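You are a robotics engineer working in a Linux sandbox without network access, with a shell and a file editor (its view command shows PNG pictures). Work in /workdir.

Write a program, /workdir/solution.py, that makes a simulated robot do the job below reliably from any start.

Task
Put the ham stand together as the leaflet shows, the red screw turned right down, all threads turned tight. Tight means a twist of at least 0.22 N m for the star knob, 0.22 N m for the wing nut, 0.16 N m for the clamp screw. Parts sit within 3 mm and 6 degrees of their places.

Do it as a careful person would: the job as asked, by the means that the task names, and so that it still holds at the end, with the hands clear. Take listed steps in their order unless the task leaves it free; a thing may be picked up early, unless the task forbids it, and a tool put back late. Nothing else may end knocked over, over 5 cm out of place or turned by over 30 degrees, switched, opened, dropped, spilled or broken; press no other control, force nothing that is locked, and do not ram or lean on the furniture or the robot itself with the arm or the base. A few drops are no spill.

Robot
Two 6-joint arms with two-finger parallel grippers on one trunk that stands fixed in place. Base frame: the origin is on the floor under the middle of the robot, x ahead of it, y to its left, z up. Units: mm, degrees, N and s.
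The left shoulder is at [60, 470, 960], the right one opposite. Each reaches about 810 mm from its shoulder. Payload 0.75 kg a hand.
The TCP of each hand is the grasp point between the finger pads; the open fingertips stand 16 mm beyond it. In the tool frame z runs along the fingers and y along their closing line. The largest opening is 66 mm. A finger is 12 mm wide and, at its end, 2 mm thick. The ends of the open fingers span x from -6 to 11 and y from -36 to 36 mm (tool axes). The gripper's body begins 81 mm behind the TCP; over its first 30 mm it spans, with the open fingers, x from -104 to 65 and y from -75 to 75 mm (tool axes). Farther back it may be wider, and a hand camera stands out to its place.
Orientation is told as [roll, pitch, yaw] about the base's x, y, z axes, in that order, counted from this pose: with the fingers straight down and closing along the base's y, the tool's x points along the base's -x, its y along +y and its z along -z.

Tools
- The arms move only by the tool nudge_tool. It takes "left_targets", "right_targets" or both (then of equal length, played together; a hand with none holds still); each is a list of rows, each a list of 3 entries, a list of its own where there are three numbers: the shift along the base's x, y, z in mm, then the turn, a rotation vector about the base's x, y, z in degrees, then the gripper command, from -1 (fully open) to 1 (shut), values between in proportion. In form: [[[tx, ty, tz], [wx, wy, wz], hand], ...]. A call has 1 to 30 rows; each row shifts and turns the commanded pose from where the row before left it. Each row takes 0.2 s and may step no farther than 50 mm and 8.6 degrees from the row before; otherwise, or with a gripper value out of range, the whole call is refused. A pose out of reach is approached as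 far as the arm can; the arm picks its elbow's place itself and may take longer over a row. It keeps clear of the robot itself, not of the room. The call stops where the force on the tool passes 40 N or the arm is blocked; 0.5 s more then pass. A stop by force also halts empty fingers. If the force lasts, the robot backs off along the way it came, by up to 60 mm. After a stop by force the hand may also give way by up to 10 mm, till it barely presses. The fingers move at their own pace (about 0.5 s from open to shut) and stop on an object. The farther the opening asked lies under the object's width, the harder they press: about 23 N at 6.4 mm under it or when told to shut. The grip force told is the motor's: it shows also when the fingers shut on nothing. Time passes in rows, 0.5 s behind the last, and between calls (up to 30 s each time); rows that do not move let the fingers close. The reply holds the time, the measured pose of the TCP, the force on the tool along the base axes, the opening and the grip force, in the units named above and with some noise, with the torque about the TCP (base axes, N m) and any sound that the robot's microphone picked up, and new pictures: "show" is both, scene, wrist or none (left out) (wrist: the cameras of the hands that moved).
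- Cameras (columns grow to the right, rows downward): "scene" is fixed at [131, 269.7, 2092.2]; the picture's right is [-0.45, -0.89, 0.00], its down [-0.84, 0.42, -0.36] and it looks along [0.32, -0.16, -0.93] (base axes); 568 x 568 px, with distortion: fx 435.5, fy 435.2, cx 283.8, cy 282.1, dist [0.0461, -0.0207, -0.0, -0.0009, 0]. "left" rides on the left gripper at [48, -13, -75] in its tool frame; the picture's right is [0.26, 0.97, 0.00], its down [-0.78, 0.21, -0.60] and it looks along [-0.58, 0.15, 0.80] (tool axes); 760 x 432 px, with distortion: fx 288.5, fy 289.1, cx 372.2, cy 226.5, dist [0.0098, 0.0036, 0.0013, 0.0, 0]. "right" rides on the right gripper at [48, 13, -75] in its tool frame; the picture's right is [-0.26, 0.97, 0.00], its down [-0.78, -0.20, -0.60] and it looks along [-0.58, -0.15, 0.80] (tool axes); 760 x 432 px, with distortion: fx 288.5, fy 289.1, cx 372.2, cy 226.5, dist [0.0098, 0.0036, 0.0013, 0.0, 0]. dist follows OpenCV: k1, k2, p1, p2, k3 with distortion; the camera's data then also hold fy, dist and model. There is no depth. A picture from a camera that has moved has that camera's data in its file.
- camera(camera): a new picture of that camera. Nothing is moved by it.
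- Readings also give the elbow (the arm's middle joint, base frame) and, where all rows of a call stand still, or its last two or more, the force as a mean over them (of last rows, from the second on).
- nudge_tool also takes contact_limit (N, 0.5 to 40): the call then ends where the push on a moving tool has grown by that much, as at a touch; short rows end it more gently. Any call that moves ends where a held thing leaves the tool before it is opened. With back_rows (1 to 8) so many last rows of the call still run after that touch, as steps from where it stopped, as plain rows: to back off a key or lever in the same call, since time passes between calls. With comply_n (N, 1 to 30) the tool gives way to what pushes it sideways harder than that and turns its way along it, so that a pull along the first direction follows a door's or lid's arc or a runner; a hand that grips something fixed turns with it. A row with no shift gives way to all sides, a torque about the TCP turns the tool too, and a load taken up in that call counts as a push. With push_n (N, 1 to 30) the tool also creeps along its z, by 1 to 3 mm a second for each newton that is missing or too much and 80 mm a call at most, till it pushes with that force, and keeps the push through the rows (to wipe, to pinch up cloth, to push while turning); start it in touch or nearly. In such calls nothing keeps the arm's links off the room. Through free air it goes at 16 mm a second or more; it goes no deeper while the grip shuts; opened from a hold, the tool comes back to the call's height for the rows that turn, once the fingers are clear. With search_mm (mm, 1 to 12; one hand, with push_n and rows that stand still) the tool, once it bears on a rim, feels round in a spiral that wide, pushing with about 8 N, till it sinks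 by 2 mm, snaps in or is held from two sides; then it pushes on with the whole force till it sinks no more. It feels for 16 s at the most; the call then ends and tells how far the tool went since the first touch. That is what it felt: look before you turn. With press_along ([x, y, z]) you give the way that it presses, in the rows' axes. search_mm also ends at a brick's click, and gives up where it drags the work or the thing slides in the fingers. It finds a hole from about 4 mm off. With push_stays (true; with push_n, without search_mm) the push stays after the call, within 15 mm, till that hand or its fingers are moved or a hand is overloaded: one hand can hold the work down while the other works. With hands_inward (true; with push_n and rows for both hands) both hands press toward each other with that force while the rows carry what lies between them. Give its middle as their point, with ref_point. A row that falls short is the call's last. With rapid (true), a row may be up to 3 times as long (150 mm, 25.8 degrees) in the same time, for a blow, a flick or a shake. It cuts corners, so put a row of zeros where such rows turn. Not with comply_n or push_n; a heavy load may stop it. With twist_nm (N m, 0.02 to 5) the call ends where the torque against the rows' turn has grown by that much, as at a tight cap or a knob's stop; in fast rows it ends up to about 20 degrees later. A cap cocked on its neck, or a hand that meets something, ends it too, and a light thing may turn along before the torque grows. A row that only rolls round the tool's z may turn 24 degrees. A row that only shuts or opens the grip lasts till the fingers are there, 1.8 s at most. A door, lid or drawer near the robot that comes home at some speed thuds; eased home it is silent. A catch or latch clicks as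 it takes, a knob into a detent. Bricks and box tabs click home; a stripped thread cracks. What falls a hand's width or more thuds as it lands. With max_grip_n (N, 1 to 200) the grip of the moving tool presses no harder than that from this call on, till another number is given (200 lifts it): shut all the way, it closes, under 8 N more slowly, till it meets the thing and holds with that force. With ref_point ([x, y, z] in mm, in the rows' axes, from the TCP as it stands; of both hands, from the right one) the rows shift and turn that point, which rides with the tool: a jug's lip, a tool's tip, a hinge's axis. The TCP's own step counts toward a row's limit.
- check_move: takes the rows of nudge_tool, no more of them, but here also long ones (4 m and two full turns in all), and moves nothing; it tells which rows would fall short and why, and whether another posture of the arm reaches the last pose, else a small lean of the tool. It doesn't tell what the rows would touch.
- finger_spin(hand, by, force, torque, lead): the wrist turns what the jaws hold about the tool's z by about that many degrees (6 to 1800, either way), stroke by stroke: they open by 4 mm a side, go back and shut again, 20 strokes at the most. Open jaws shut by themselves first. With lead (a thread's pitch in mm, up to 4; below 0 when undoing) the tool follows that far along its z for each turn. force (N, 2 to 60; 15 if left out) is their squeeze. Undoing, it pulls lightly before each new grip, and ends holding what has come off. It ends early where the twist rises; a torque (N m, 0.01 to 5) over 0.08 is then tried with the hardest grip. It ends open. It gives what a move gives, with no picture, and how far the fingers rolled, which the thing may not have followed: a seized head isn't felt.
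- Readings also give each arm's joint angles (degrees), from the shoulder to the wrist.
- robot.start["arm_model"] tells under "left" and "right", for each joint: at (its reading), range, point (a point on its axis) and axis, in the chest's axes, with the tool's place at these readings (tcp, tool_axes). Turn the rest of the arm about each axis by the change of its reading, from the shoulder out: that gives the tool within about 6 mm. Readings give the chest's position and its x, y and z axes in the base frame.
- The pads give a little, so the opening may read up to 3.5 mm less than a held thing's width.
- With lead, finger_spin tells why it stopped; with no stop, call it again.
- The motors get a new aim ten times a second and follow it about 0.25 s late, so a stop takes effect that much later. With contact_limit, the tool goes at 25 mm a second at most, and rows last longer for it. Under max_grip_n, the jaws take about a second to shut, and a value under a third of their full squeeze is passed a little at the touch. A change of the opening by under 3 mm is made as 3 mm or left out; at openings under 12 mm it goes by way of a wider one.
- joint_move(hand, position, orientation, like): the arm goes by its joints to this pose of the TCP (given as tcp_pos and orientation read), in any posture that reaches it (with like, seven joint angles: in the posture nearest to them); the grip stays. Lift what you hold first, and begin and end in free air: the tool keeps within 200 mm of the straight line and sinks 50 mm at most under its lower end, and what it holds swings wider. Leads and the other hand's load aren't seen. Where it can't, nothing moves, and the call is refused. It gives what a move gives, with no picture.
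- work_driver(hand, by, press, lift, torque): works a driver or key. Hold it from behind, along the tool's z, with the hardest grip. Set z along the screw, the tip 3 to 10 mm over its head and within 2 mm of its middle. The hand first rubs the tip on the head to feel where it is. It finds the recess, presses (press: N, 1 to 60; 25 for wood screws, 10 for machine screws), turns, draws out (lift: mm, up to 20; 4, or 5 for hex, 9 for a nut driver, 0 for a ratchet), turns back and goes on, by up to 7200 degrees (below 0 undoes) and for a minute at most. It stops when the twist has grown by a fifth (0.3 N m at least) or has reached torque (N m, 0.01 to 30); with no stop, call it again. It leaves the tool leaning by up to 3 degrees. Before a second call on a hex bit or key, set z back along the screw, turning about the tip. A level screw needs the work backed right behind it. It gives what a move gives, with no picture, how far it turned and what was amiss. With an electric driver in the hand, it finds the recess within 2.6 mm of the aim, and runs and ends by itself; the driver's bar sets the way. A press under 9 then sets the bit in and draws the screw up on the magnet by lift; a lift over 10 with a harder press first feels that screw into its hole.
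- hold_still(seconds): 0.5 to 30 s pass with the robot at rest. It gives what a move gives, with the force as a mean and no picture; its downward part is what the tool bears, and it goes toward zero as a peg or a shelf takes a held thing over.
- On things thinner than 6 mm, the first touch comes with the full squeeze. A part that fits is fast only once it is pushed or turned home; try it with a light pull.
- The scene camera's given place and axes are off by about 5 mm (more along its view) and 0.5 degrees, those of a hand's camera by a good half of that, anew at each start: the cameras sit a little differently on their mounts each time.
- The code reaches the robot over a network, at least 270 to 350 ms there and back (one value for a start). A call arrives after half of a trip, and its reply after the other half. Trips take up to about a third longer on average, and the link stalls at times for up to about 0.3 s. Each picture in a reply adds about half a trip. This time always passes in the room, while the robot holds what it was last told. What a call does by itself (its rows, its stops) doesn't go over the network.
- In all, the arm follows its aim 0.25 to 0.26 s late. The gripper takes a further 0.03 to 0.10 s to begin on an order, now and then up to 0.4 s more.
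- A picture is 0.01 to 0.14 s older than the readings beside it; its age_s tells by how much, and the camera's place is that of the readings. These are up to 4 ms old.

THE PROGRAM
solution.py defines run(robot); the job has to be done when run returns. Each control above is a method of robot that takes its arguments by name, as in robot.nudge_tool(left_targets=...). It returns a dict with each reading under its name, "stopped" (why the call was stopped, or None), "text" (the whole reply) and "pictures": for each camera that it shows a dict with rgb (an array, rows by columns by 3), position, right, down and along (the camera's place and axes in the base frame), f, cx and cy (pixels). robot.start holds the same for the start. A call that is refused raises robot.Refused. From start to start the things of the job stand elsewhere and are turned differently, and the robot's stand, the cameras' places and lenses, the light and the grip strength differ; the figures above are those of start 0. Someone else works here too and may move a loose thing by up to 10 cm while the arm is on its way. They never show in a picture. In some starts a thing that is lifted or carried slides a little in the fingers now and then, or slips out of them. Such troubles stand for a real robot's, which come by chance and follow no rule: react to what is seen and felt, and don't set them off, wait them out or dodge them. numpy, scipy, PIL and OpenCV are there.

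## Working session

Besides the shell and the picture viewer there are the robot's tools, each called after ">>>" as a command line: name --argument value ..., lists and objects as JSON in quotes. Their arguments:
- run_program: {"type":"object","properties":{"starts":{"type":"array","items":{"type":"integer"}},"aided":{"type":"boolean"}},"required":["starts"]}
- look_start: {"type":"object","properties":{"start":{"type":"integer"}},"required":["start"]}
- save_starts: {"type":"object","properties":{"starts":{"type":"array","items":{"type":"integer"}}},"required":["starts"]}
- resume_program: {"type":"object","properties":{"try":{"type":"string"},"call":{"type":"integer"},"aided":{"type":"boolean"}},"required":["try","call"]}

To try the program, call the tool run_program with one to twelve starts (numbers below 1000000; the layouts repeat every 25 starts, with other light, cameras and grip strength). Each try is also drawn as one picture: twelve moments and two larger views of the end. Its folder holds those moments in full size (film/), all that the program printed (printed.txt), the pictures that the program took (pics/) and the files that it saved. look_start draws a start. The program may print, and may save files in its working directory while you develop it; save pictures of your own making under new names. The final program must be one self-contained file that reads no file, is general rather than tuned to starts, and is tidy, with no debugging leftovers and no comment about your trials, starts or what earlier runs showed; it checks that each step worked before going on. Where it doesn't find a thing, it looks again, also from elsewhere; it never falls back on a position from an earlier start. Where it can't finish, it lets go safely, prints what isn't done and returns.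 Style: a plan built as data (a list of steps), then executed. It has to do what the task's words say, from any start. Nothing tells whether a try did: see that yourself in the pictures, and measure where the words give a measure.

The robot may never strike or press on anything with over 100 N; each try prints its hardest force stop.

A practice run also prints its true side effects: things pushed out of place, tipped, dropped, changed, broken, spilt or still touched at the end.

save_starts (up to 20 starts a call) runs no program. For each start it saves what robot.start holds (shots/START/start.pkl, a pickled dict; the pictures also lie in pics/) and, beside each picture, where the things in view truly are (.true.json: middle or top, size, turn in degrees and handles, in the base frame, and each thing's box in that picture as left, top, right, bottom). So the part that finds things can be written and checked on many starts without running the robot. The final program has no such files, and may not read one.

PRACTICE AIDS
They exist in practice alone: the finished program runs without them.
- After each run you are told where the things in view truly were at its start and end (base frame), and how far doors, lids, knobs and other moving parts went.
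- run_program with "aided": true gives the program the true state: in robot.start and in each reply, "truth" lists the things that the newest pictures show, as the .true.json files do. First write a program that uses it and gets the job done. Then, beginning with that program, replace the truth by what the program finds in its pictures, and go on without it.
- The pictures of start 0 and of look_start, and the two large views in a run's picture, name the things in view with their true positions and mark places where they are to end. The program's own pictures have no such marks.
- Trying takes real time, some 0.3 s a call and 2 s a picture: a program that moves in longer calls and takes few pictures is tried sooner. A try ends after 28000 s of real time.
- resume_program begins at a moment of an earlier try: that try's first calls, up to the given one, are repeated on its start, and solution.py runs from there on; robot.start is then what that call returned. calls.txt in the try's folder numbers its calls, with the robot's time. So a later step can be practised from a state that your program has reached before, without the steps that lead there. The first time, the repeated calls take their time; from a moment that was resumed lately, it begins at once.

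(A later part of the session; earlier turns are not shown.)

View /workdir/view/a.png

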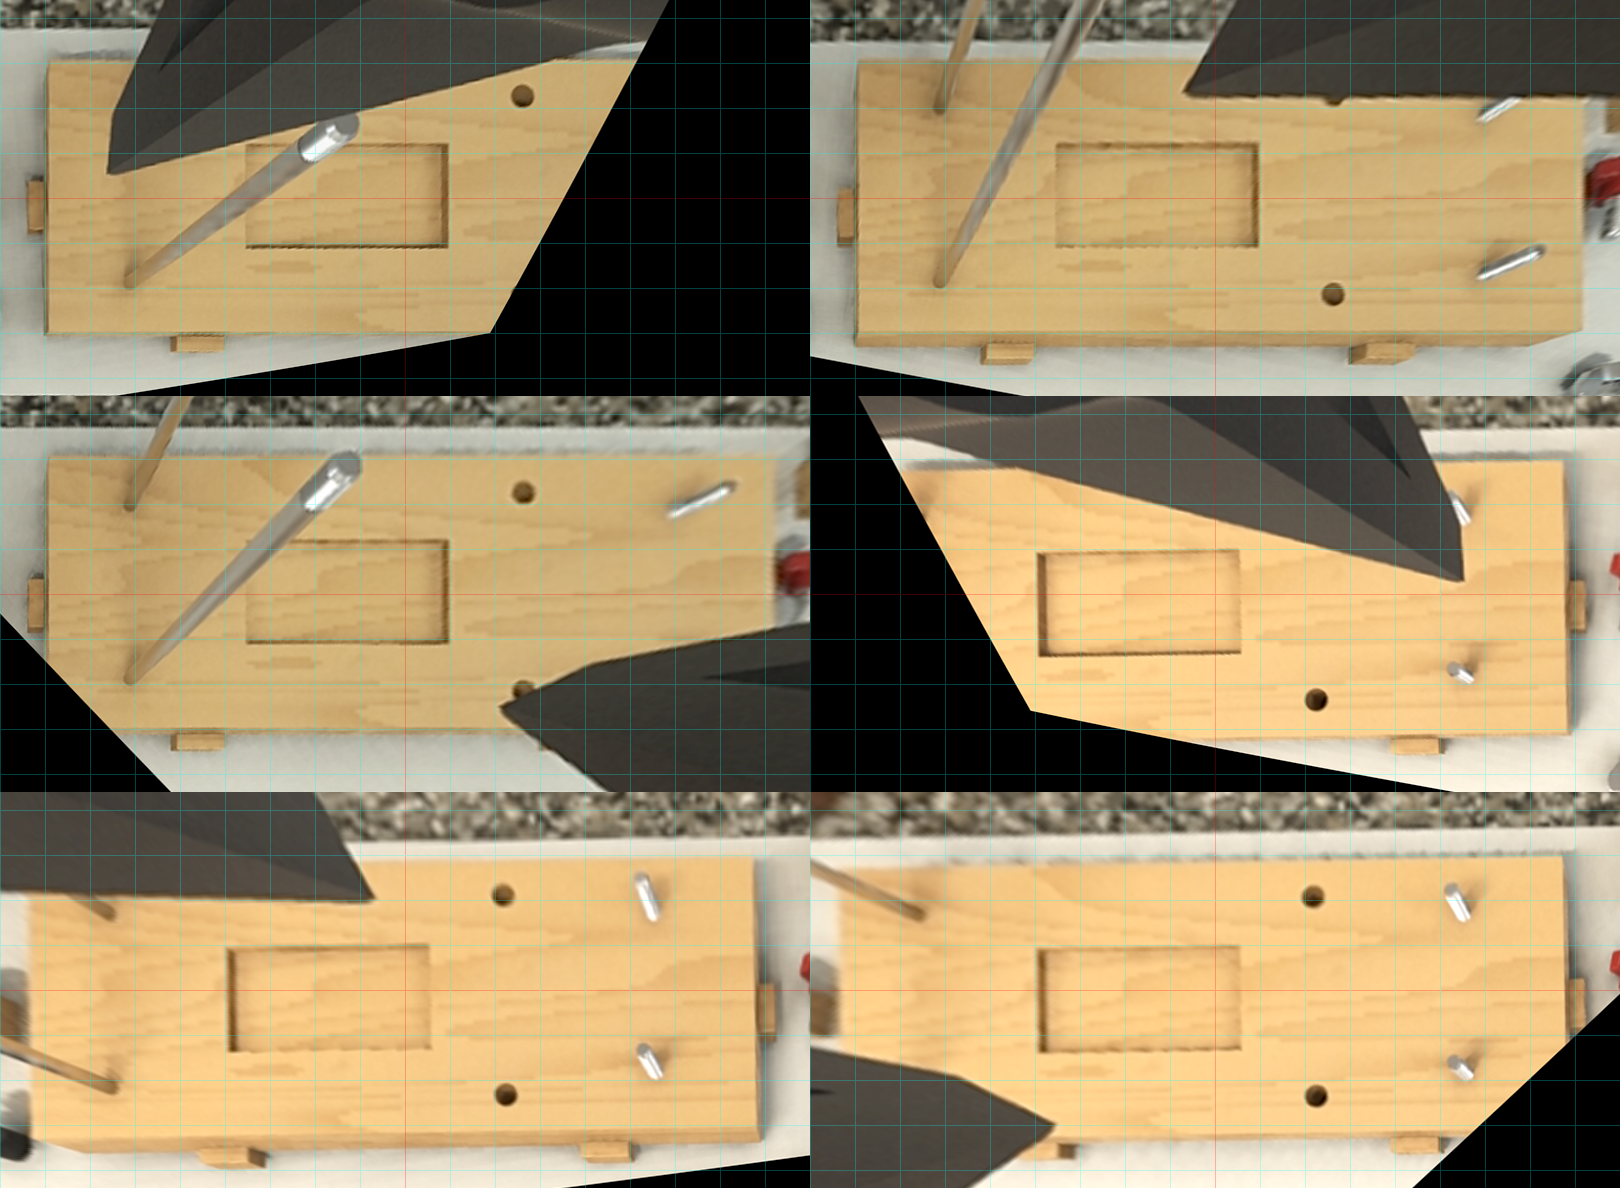

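```bash
cd /workdir; ls; tail -30 calall.log; wc -l src/*.py
```

```text
ba.py
boards.json
build.py
cal0.pkl
cal0.py
calall.log
calall.py
dev.py
dev_arm.py
dev_log.py
dims.py
e1.py
e2.py
e3.py
exp1.py
finger.py
fitkin.py
lag.py
lib0.py
meas.py
pics
runs
shots
solution.py
src
start0
t.py
tab.py
view
vw.py
vw2.py
010_start26 [array([-0.03, -0.55,  0.24,  0.95,  1.82,  1.02, -1.46,  1.64, -0.03,  0.28, -1.24]), array([-0.41, -0.24,  2.97, -0.26,  1.46, -1.67,  0.28,  1.48,  0.27,  0.55, -0.26])]
010_start38 [array([-0.32, -0.4 , -1.55,  0.92, -0.21, -4.1 , -0.43,  4.06, -0.13,  0.38, -2.92]), array([ 0.4 ,  0.27,  1.5 ,  0.11, -4.42,  5.03, -0.7 , -3.01,  0.12, -0.41,  1.03])]
011_start25 [array([-0.1 , -0.03, -0.4 , -0.04,  1.83,  1.8 , -2.25, -3.38, -0.08,  0.13, -0.94]), array([-0.  ,  0.13,  0.84,  0.76, -2.64, -2.15,  4.32, -3.77,  0.02,  0.01,  0.81])]
011_start27 [array([-0.27,  0.07,  0.25, -0.2 ,  3.59,  0.43,  0.21, -0.92, -0.04,  0.17, -1.29]), array([ 0.39, -0.37,  1.51,  0.82,  2.73, -1.65,  1.71, -0.72,  0.08, -0.26, -0.94])]
011_start28 [array([ 0.33, -0.48, -2.16, -1.15,  3.39, -1.76,  2.06, -1.3 , -0.12, -0.13, -1.7 ]), array([ 0.12, -0.12,  2.7 ,  3.19,  5.46,  1.39,  3.31,  0.64,  0.43,  0.  , -0.36])]
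   11 src/00_head.py
  145 src/10_geometry.py
   73 src/20_shapes.py
  178 src/30_arm.py
   92 src/35_room.py
  165 src/40_camera.py
   57 src/60_routes.py
  721 total
```

```bash
cd /workdir; cat src/00_head.py src/10_geometry.py src/20_shapes.py
```

```text
import base64
import itertools
import zlib
from dataclasses import dataclass, field

import cv2
import numpy as np
from scipy.linalg import block_diag
from scipy.spatial import ConvexHull
from scipy.spatial.transform import Rotation

# ---------------------------------------------------------------------------------------------
# Geometry. Poses are 4 x 4 matrices; lengths are mm. The world frame lies on the counter under
# the middle of the stand's board, x across the board away from the robot, y along it, z up.
# ---------------------------------------------------------------------------------------------
EX, EY, EZ = np.eye(3)
norm = np.linalg.norm


def unit(v):
    return v / np.maximum(norm(v, axis=-1, keepdims=True), 1e-12)


def turn(vector):
    """The rotation matrix of a rotation vector in degrees."""
    return cv2.Rodrigues(np.radians(np.asarray(vector, float)))[0]


def turn_vector(rotation):
    return np.degrees(Rotation.from_matrix(rotation[..., :3, :3]).as_rotvec())


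def pose(position=(0, 0, 0), rotation=np.eye(3)):
    matrix = np.eye(4)
    matrix[:3, :3], matrix[:3, 3] = rotation, position
    return matrix


def spun(axis, degrees):
    return pose(rotation=turn(np.asarray(axis, float) * degrees))


def inverse(matrix):
    return pose(-matrix[:3, :3].T @ matrix[:3, 3], matrix[:3, :3].T)


def apply(matrix, points):
    return np.asarray(points, float) @ matrix[:3, :3].T + matrix[:3, 3]


def shifted(matrix, offset):
    return pose(matrix[:3, 3] + offset, matrix[:3, :3])


def about(point, vector):
    """The motion that turns the world about a point by a rotation vector."""
    rotation = turn(vector)
    return pose(point - rotation @ point, rotation)


def blend(first, second, share):
    rotation = turn(share * turn_vector(second[:3, :3] @ first[:3, :3].T)) @ first[:3, :3]
    return pose(first[:3, 3] + share * (second[:3, 3] - first[:3, 3]), rotation)


def angle(a, b):
    return np.degrees(np.arccos(np.clip(np.sum(unit(a) * unit(b), axis=-1), -1, 1)))


def swing(a, b):
    """The shortest rotation vector that takes direction a to direction b."""
    axis = np.cross(a, b)
    if norm(axis) < 1e-9:
        axis = np.cross(a, EX if abs(a[0]) < 0.9 else EY)
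    return unit(axis) * angle(a, b)


def heading(direction):
    return np.degrees(np.arctan2(direction[1], direction[0]))


def wrap(degrees, period=360):
    return (degrees + period / 2) % period - period / 2


def box(xs, ys, zs):
    return np.array(list(itertools.product(xs, ys, zs)), float)


def lathe(profile, at=(0, 0), sides=28):
    """A convex body of revolution from (radius, height) pairs."""
    a = np.arange(sides) * 2 * np.pi / sides
    grow = 2 / (1 + np.cos(np.pi / sides))
    return np.concatenate([np.c_[at[0] + grow * r * np.cos(a), at[1] + grow * r * np.sin(a), np.full(sides, z)]
                           for r, z in profile])


def plate(outline, half):
    """A convex outline in the x-z plane, extruded to both sides along y."""
    return np.array([(x, y, z) for x, z in outline for y in (-half, half)], float)


def prism(outline, low, high):
    return np.array([(x, y, z) for x, y in outline for z in (low, high)], float)


def rounded(half_x, half_y, radius):
    a = np.radians(np.arange(0, 91, 22.5))
    return [(sx * (half_x - radius + radius * np.cos(t)), sy * (half_y - radius + radius * np.sin(t)))
            for sx in (-1, 1) for sy in (-1, 1) for t in a]


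def copies(piece, count):
    return [apply(spun(EZ, 360 * k / count), piece) for k in range(count)]


def star(tip, valley, low, high):
    """A six-lobed grip."""
    edge = [(0, tip), (6, tip - 0.12 * (tip - valley)), (14, tip - 0.5 * (tip - valley)), (30, valley)]
    lobe = [(r * np.cos(np.radians(a)), s * r * np.sin(np.radians(a))) for a, r in edge for s in (-1, 1)]
    return copies(prism(lobe + [(0, 0)], low, high), 6)


def bore(x, radius, z, up, y=0.0):
    """The mouth of a round hole: its rim and the way it faces."""
    return lathe([(radius, z)], (x, y)), up * EZ


def through(xs, radius, height):
    return [bore(x, radius, z, up) for x in xs for z, up in ((0, -1), (height, 1))]


def planes_of(piece):
    planes = ConvexHull(piece).equations
    return planes[np.unique(planes.round(5), axis=0, return_index=True)[1]]


def skin(pieces, spacing):
    """Points that cover the surfaces of convex pieces, their corners among them."""
    points = [np.vstack(pieces)]
    for piece in pieces:
        for a, b, c in piece[ConvexHull(piece).simplices]:
            steps = int(2 * max(norm(b - a), norm(c - a), norm(c - b)) / spacing) + 1
            u, v = np.mgrid[:steps + 1, :steps + 1].reshape(2, -1) / steps
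            points.append((a + np.outer(u, b - a) + np.outer(v, c - a))[u + v < 1.0001])
    points = np.vstack(points)
    return points[np.unique(np.floor(points / spacing), axis=0, return_index=True)[1]]


def carry(poses, points):
    """Points as each of many poses places them."""
    return np.swapaxes(poses[..., :3, :3] @ points.T + poses[..., :3, 3:], -1, -2)


def cross_matrix(vectors):
    return -np.cross(vectors[..., None, :], np.eye(3))


# ---------------------------------------------------------------------------------------------
# The kit. A part's frame has its origin in the middle of its underside and z up as it is built in.
# ---------------------------------------------------------------------------------------------
@dataclass
class Shape:
    """A union of convex pieces."""
    pieces: list
    mouths: list = field(default_factory=list)
    symmetry: int = 1       # turns about z that leave it the same; 0 for a round thing
    flips: bool = False     # whether it is the same upside down

    def __post_init__(self):
        self.corners = np.vstack(self.pieces)
        self.planes = [planes_of(piece) for piece in self.pieces]
        self.low, self.high = self.corners.min(0), self.corners.max(0)
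        self.middle = (self.low + self.high) / 2
        self.radius = norm(self.corners - self.middle, axis=1).max()

    def distance(self, points):
        """How far points lie outside the shape (below zero: inside), at least."""
        return np.min([(points @ p[:, :3].T + p[:, 3]).max(-1) for p in self.planes], axis=0)


def square_mouth(half, z):
    return np.array([(half, half, z), (-half, half, z), (-half, -half, z), (half, -half, z)], float), EZ


WING = [(6, 1), (11.4, 1.7), (18.3, 8.5), (20, 15), (18, 19), (13, 19.6), (7.2, 10)]
PARTS = {
    'ring': Shape([lathe([(19, 0), (19, 10)])], through([0], 4.6, 10), 0, True),
    'column': Shape([lathe([(15, 0), (15, 12), (12, 14.5)]),
                     lathe([(12, 14.5), (13.6, 22), (15, 30), (14.4, 40), (12.9, 52), (12.5, 65)]),
                     lathe([(12.5, 65), (15, 68), (15, 80)])], through([0], 4.6, 80), 0),
    'sleeve': Shape([lathe([(9, 0), (9, 30)])], through([0], 4.6, 30), 0, True),
    'yoke': Shape(copies(plate([(64, 0), (64, 28), (32, 28), (9, 11), (9, 0)], 13), 2)
                  + [box((-9, 9), (-13, 13), (0, 11))], through([-48, 48], 4.8, 28), 2),
    'bar': Shape([box((-64, 64), (-13, 13), (0, 12))],
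                 through([-48, 48], 4.8, 12) + through([0], 4.3, 12), 2, True),
    'knob': Shape([lathe([(9, 0), (9, 16.3)])] + star(17, 13.2, 16.3, 27), [bore(0, 4.3, 0, -1)], 6),
    'screw': Shape([lathe([(3.1, 0), (3.9, 0.8), (3.9, 24.5)]), lathe([(8, 24.5), (8, 32.8)])]
                   + star(15, 11.2, 32.8, 43.1), [], 6),
    'foot': Shape([box((-60, 60), (-22, 22), (0, 8)), box((-12, 12), (-12, 12), (8, 28))],
                  through([-44, 44], 4.8, 8) + [square_mouth(6.5, 28)], 2),
    'nut': Shape([lathe([(8, 0), (8, 10)])] + copies(plate(WING, 1.4), 2), through([0], 4.2, 10), 2),
    'cradle': Shape([box((-6, 6), (-6, 6), (0, 25))]
                    + copies(plate([(0, 24), (50, 51), (48, 55), (0, 30)], 18.5), 2), [], 2),
    'dish': Shape([np.vstack([prism(rounded(55, 28, 7), 4, 18), prism(rounded(52, 25, 6), 0, 0)])], [], 2),
    'pin': Shape([lathe([(5, 0), (6, 1), (6, 59), (5, 60)])], [], 0, True),
}

DECK = 32.0                 # the board's top
ROD_Y, ROD_X, ROD_TOP = 152.0, 48.0, 206.0
STUD_Y, STUD_X, STUD_TOP = -148.0, 44.0, 53.0
PIN_Y, PIN_X = -65.0, 55.0
RECESS_Y = 30.5
BOARD = Shape([box((-79, 79), (-200, 200), (8, DECK))],
              [bore(x, 6.6, DECK, 1, PIN_Y) for x in (-PIN_X, PIN_X)])
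POSTS = Shape([lathe([(4, DECK), (4, top - 1), (3, top)], (side * x, y), 16) for side in (-1, 1)
               for x, y, top in ((ROD_X, ROD_Y, ROD_TOP), (STUD_X, STUD_Y, STUD_TOP))])

# One finger of a shut gripper, and the rest of the hand, in the tool's frame.
FINGER = [np.vstack([box((-2, 8.5), (0, 2), (16,)), box((-24, 21), (5, 27), (-45,))]),
          np.vstack([plate([(15 + 14 * np.cos(a), -53 + 14 * np.sin(a)) for a in np.radians(range(-30, 111, 20))], 10)
                     + (0, 15.5, 0), box((-35, 17), (6, 25), (-74,)), box((-30,), (5, 27), (-45,))])]
HAND_BODY = [box((-30, 22), (-75, 75), (-108, -76)), box((22, 65), (-24, 24), (-108, -73)),
             box((-125, -57), (-21, 21), (-145, -90)), box((-57, 12), (-21, 21), (-140, -108)),
             lathe([(36, -137), (36, -215)], sides=12)]


def fingers(opening):
    return [(piece + (0, opening / 2, 0)) * (1, side, 1) for side in (-1, 1) for piece in FINGER]
```

```bash
cd /workdir; cat src/30_arm.py src/35_room.py
```

```text
# ---------------------------------------------------------------------------------------------
# The arms. Joint angles are degrees, poses here are told from the shoulder.
# ---------------------------------------------------------------------------------------------
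ELBOW_OUT, UPPER_ARM, FOREARM, HAND = 60.0, 300.0, 300.0, 199.8
SHOULDERS = {'left': np.array([60.0, 470.0, 960.0]), 'right': np.array([60.0, -470.0, 960.0])}
JOINT_LOW = np.array([-170, -95, 24, -165, 12, -168.0])
JOINT_HIGH = np.array([170, 67, 160, 165, 123, 168.0])
FINGERS_DOWN = np.diag([-1.0, 1.0, -1.0])
WIDEST = 66.0


def hinge(axis, degrees):
    """Rotation matrices about the base's y (axis 1) or z (axis 2) for an array of angles."""
    c, s = np.cos(np.radians(degrees)), np.sin(np.radians(degrees))
    i, j = (axis + 1) % 3, (axis + 2) % 3
    matrix = np.zeros(np.shape(degrees) + (3, 3))
    matrix[..., axis, axis], matrix[..., i, i], matrix[..., j, j] = 1, c, c
    matrix[..., i, j], matrix[..., j, i] = -s, s
    return matrix


def links(joints):
    """The elbow's and the wrist's place and the tool's rotation."""
    q = np.moveaxis(np.asarray(joints, float), -1, 0)
    upper = hinge(2, q[0]) @ hinge(1, q[1])
    fore = upper @ hinge(1, q[2])
    elbow = upper @ np.array([ELBOW_OUT, 0, UPPER_ARM])
    return elbow, elbow + FOREARM * fore[..., 2], fore @ hinge(2, q[3]) @ hinge(1, q[4]) @ hinge(2, q[5])


def forward(joints):
    _, wrist, rotation = links(joints)
    tool = np.zeros(wrist.shape[:-1] + (4, 4))
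    tool[..., :3, :3], tool[..., :3, 3], tool[..., 3, 3] = rotation, wrist + HAND * rotation[..., 2], 1
    return tool


def backward(tool):
    """The joint angles for tool poses, elbow up; out of reach, the elbow's angle is below its range."""
    wrist = tool[..., :3, 3] - HAND * tool[..., :3, 2]
    upper, lead = np.hypot(ELBOW_OUT, UPPER_ARM), np.arctan2(ELBOW_OUT, UPPER_ARM)
    bend = np.arccos(np.clip((np.sum(wrist ** 2, -1) - upper ** 2 - FOREARM ** 2) / (2 * upper * FOREARM), -1, 1))
    waist = np.degrees(np.arctan2(wrist[..., 1], wrist[..., 0]))
    shoulder = np.degrees(np.arctan2(np.hypot(wrist[..., 0], wrist[..., 1]), wrist[..., 2]) - lead
                          - np.arctan2(FOREARM * np.sin(bend), upper + FOREARM * np.cos(bend)))
    elbow = np.degrees(bend + lead)
    w = np.swapaxes(hinge(2, waist) @ hinge(1, shoulder + elbow), -1, -2) @ tool[..., :3, :3]
    hand = np.degrees([np.arctan2(w[..., 1, 2], w[..., 0, 2]), np.arccos(np.clip(w[..., 2, 2], -1, 1)),
                       np.arctan2(w[..., 2, 1], -w[..., 2, 0])])
    return np.stack([waist, shoulder, elbow, *hand], -1)


def leeway(joints):
    """How many degrees the joint that is nearest to the end of its working range has left."""
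    return np.minimum(joints - JOINT_LOW, JOINT_HIGH - joints).min(-1)


def aim(bearing, tilt, roll=0.0):
    """The tool's rotation with the fingers leaning out of the vertical toward a bearing."""
    return hinge(2, bearing) @ hinge(1, -np.asarray(tilt)) @ FINGERS_DOWN @ hinge(2, -np.asarray(roll))


def droop(joints):
    """How far the soft joints give way to the arm's weight, and the friction that holds each back."""
    elbow, wrist, rotation = links(joints)
    q = np.moveaxis(np.asarray(joints, float), -1, 0)
    hand, fore = wrist + HAND / 2 * rotation[..., 2], (elbow + wrist) / 2
    upper = 0.4 * elbow + 0.7 * fore + 0.9 * hand
    lower = 0.7 * fore + 0.9 * hand - 1.6 * elbow
    outward = hinge(2, q[0])[..., 0]
    shoulder, bend, none = np.sum(upper * outward, -1) / 102, np.sum(lower * outward, -1) / 102, 0 * q[0]
    pitch_axis = (hinge(2, q[0]) @ hinge(1, q[1] + q[2]) @ hinge(2, q[3]))[..., 1]
    load = np.cross(hand - wrist, -EZ) * 0.9 / 102
    sag = [none, 0.16 * shoulder, 0.17 * bend, 0.8 * np.sum(load * unit(wrist - elbow), -1),
           0.3 * np.sum(load * pitch_axis, -1), none]
    friction = [none + 0.28, 0.15 + 0.06 * abs(shoulder), none + 0.45, none + 0.13, none + 0.11, none + 0.22]
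    return np.stack(sag, -1), np.stack(friction, -1)


class Arm:
    """One arm: its readings, its calibration and the rows that move it."""

    def __init__(self, robot, side):
        self.robot, self.side = robot, side
        self.read(robot.start)
        self.base = pose(SHOULDERS[side])       # the shoulder in the world
        self.offsets = np.zeros(6)              # true joint angles less their readings
        self.given_mount = inverse(forward(self.joints)) @ self.camera_pose(robot.start['pictures'][side])
        self.mount = self.given_mount           # the camera in the tool's frame
        self.way = np.zeros(6)                  # the way that each joint has last moved
        self.aimed = self.joints - 0.75 * droop(self.joints)[0]
        self.width = self.opening

    def read(self, reply):
        side = self.side
        rotation = Rotation.from_euler('xyz', reply[side + '_orientation'], degrees=True).as_matrix()
        self.joints = backward(pose(reply[side + '_tcp_pos'] - SHOULDERS[side], rotation @ FINGERS_DOWN))
        self.opening = reply[side + '_opening']
        self.force, self.torque = np.array(reply[side + '_ft_force']), np.array(reply[side + '_wrist_torque'])

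    def camera_pose(self, picture):
        return shifted(picture_pose(picture), -SHOULDERS[self.side])

    def place(self, joints):
        """Where the tool truly is at these readings."""
        return self.base @ forward(joints + self.offsets)

    def solve(self, tool):
        return backward(inverse(self.base) @ tool) - self.offsets

    @property
    def tool(self):
        return self.place(self.joints)

    def send(self, aims, rest=0, **options):
        """Commands joint angles as rows; tells whether they all ran."""
        rows, last, grip = [], forward(self.aimed), float(np.clip(1 - 2 * self.width / WIDEST, -1, 1))
        for joints in aims:
            goal = forward(joints)
            shift, spin = goal[:3, 3] - last[:3, 3], turn_vector(goal[:3, :3] @ last[:3, :3].T)
            count = int(max(norm(shift) / 49, norm(spin) / 8.5)) + 1
            rows += [[(shift / count).tolist(), (spin / count).tolist(), grip]] * count
            last, self.aimed = goal, joints
        rows += [[[0, 0, 0], [0, 0, 0], grip]] * rest
        for first in range(0, len(rows), 30):
            reply = self.robot.nudge_tool(**{self.side + '_targets': rows[first:first + 30]}, **options)
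            self.read(reply)
            if reply['stopped']:
                self.way[:] = 0
                self.anchor()
                return False
        return True

    def anchor(self):
        """In free air: takes the readings as the result of what was last commanded."""
        sag, friction = droop(self.joints)
        self.aimed = self.joints - sag + friction * self.way

    def follow(self, path, free=True, **options):
        """Goes along joint angles, leading each joint by its sag and its friction."""
        path, reached, ways = np.asarray(path), self.joints.copy(), []
        for joints in path:
            moves = abs(joints - reached) > 0.08
            self.way[moves], reached[moves] = np.sign(joints - reached)[moves], joints[moves]
            ways.append(self.way.copy())
        sag, friction = droop(path)
        done = self.send(path - sag + friction * ways, **options)
        if free:
            self.anchor()
        return done

    def travel(self, stops, **options):
        """Goes by the joints through some postures, easing off at the end."""
        path = [self.joints]
        for stop in stops:
            start = path[-1]
            count = int(max(norm((forward(stop) - forward(start))[:3, 3]) / 40, norm(stop - start) / 11)) + 1
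            path += [start + (stop - start) * k / count for k in range(1, count + 1)]
        ending = [path[-2] + (path[-1] - path[-2]) * share for share in (0.6, 0.9, 1.0)]
        return self.follow(path[1:-1] + ending, **options)

    def slide(self, goal, pace=12.0, **options):
        """Moves the tool straight to a pose, so many mm a row."""
        start = self.tool
        spin = norm(turn_vector(goal[:3, :3] @ start[:3, :3].T))
        count = int(max(norm(goal[:3, 3] - start[:3, 3]) / pace, spin / 6)) + 1
        shares = np.r_[np.arange(1, count), count - 0.3, count] / count
        return self.follow(self.solve(np.array([blend(start, goal, share) for share in shares])), **options)

    def grip(self, width):
        self.width = width
        self.send([], rest=1)

    def look(self):
        picture = self.robot.camera(camera=self.side)['pictures'][self.side]
        return View(picture, self, backward(self.camera_pose(picture) @ inverse(self.given_mount)))


# ---------------------------------------------------------------------------------------------
# What stands in the way.
# ---------------------------------------------------------------------------------------------
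MAT_TOP = 8.0
MAT = box((-110, 108), (-554, 545), (0, MAT_TOP))
WORKPLACE = [
    box((-134, 460), (-880, 880), (-30, 0)), MAT,
    box((232, 460), (-880, 880), (0, 330)),
    box((-130, 232), (590, 880), (0, 60)), box((160, 232), (450, 680), (0, 100)), box((184, 232), (255, 430), (0, 30)),
    box((170, 232), (130, 200), (0, 40)), box((222, 260), (-640, -480), (0, 200)),
    lathe([(78, 0), (78, 75)], (28, -728)),
    box((53, 90), (-417, -255), (0, 32)),
    np.vstack([box((135, 300), (-350, 100), (0,)), box((265, 300), (-350, 100), (280,))]),
]
FINGER_SKIN = np.vstack([skin([np.vstack([FINGER[0][:4], (FINGER[0][:4] + FINGER[0][4:]) / 2])], 3.0),
                         skin(FINGER, 7.0)])
BODY_SKIN = skin(HAND_BODY, 10.0)
BODY_MARGIN = 5.0


def finger_skin(opening):
    return np.vstack([(FINGER_SKIN + (0, opening / 2, 0)) * (1, side, 1) for side in (-1, 1)])


class Relief:
    """Solids as seen from above: the height of what stands on each square millimetre."""
    CORNER, SIZE = np.array([-260, -880]), np.array([720, 1760])
    REACHES = (0, 1, 2, 4, 7, 12, 20)
    LINK_RADIUS = 42

    def __init__(self, solids, ground=None):
        top = np.full(self.SIZE, -400, np.float32) if ground is None else ground.top.copy()
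        for solid in solids:
            self.stamp(top, solid)
        self.top, self.spread = top, None

    def stamp(self, top, solid):
        low = np.clip(np.floor(solid.min(0)[:2]) - self.CORNER, 0, self.SIZE).astype(int)
        high = np.clip(np.ceil(solid.max(0)[:2]) + 1 - self.CORNER, 0, self.SIZE).astype(int)
        x, y = np.ogrid[low[0]:high[0], low[1]:high[1]]
        roof, floor = np.inf, -np.inf
        for a, b, c, d in planes_of(solid):
            height = -(a * (x + self.CORNER[0]) + b * (y + self.CORNER[1]) + d - 0.3) / (c if abs(c) > 1e-6 else 1e-6)
            roof, floor = (np.minimum(roof, height), floor) if c > -1e-6 else (roof, np.maximum(floor, height))
        patch = top[low[0]:high[0], low[1]:high[1]]
        np.maximum(patch, np.where(roof >= floor, roof - 0.3, -400), out=patch)

    def levels(self):
        """The relief, widened by each of the reaches and by the radius of the arm's links."""
        if self.spread is None:
            level, self.spread = np.round(self.top * 10).astype(np.int16), []
            for reach in range(self.REACHES[-1] + 1):
                if reach in self.REACHES:
                    self.spread.append(level.ravel())
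                level = cv2.dilate(level, cv2.getStructuringElement((cv2.MORPH_CROSS, cv2.MORPH_RECT)[reach % 2], (3, 3)))
            side = 2 * (self.LINK_RADIUS - self.REACHES[-1]) - 9
            self.spread.append(cv2.dilate(level, np.ones((side, side), np.uint8)).ravel())
        return self.spread

    def cells(self, points):
        x = np.clip((points[..., 0] + (0.5 - self.CORNER[0])).astype(np.int32), 0, self.SIZE[0] - 1)
        y = np.clip((points[..., 1] + (0.5 - self.CORNER[1])).astype(np.int32), 0, self.SIZE[1] - 1)
        return x * self.SIZE[1] + y

    def height(self, points, reach=0):
        return self.levels()[self.REACHES.index(reach)][self.cells(np.asarray(points))] / 10

    def clearance(self, points):
        """The room, up to 20 mm, that is left round each set of points (below zero: they touch)."""
        levels, cells, z = self.levels(), self.cells(points), points[..., 2]
        room = np.full(z.shape, float(self.REACHES[-1]), np.float32)
        near = z < levels[-2][cells] / 10 + self.REACHES[-1]
        cells, z = cells[near], z[near]
        gaps = [np.hypot(reach, np.maximum(z - level[cells] / 10, 0)) for reach, level in zip(self.REACHES, levels[1:-1])]
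        room[near] = np.min(gaps + [z - levels[0][cells] / 10], axis=0)
        return room.min(-1)

    def room_for(self, arm, joints, points):
        """The clearance of an arm in each of some postures, with these points (tool frame) beside its body."""
        room = np.zeros(len(joints))
        for first in range(0, len(joints), 200):
            some = joints[first:first + 200]
            tools = arm.place(some).astype(np.float32)
            elbow, wrist, _ = links(some + arm.offsets)
            line = apply(arm.base, elbow[:, None] + (wrist - elbow)[:, None] * np.linspace(0, 1, 12)[:, None])
            room[first:first + 200] = np.min([
                self.clearance(carry(tools, points.astype(np.float32))),
                self.clearance(carry(tools, BODY_SKIN.astype(np.float32))) - BODY_MARGIN,
                (line[..., 2] - self.levels()[-1][self.cells(line)] / 10).min(-1) - self.LINK_RADIUS], axis=0)
        return room
```

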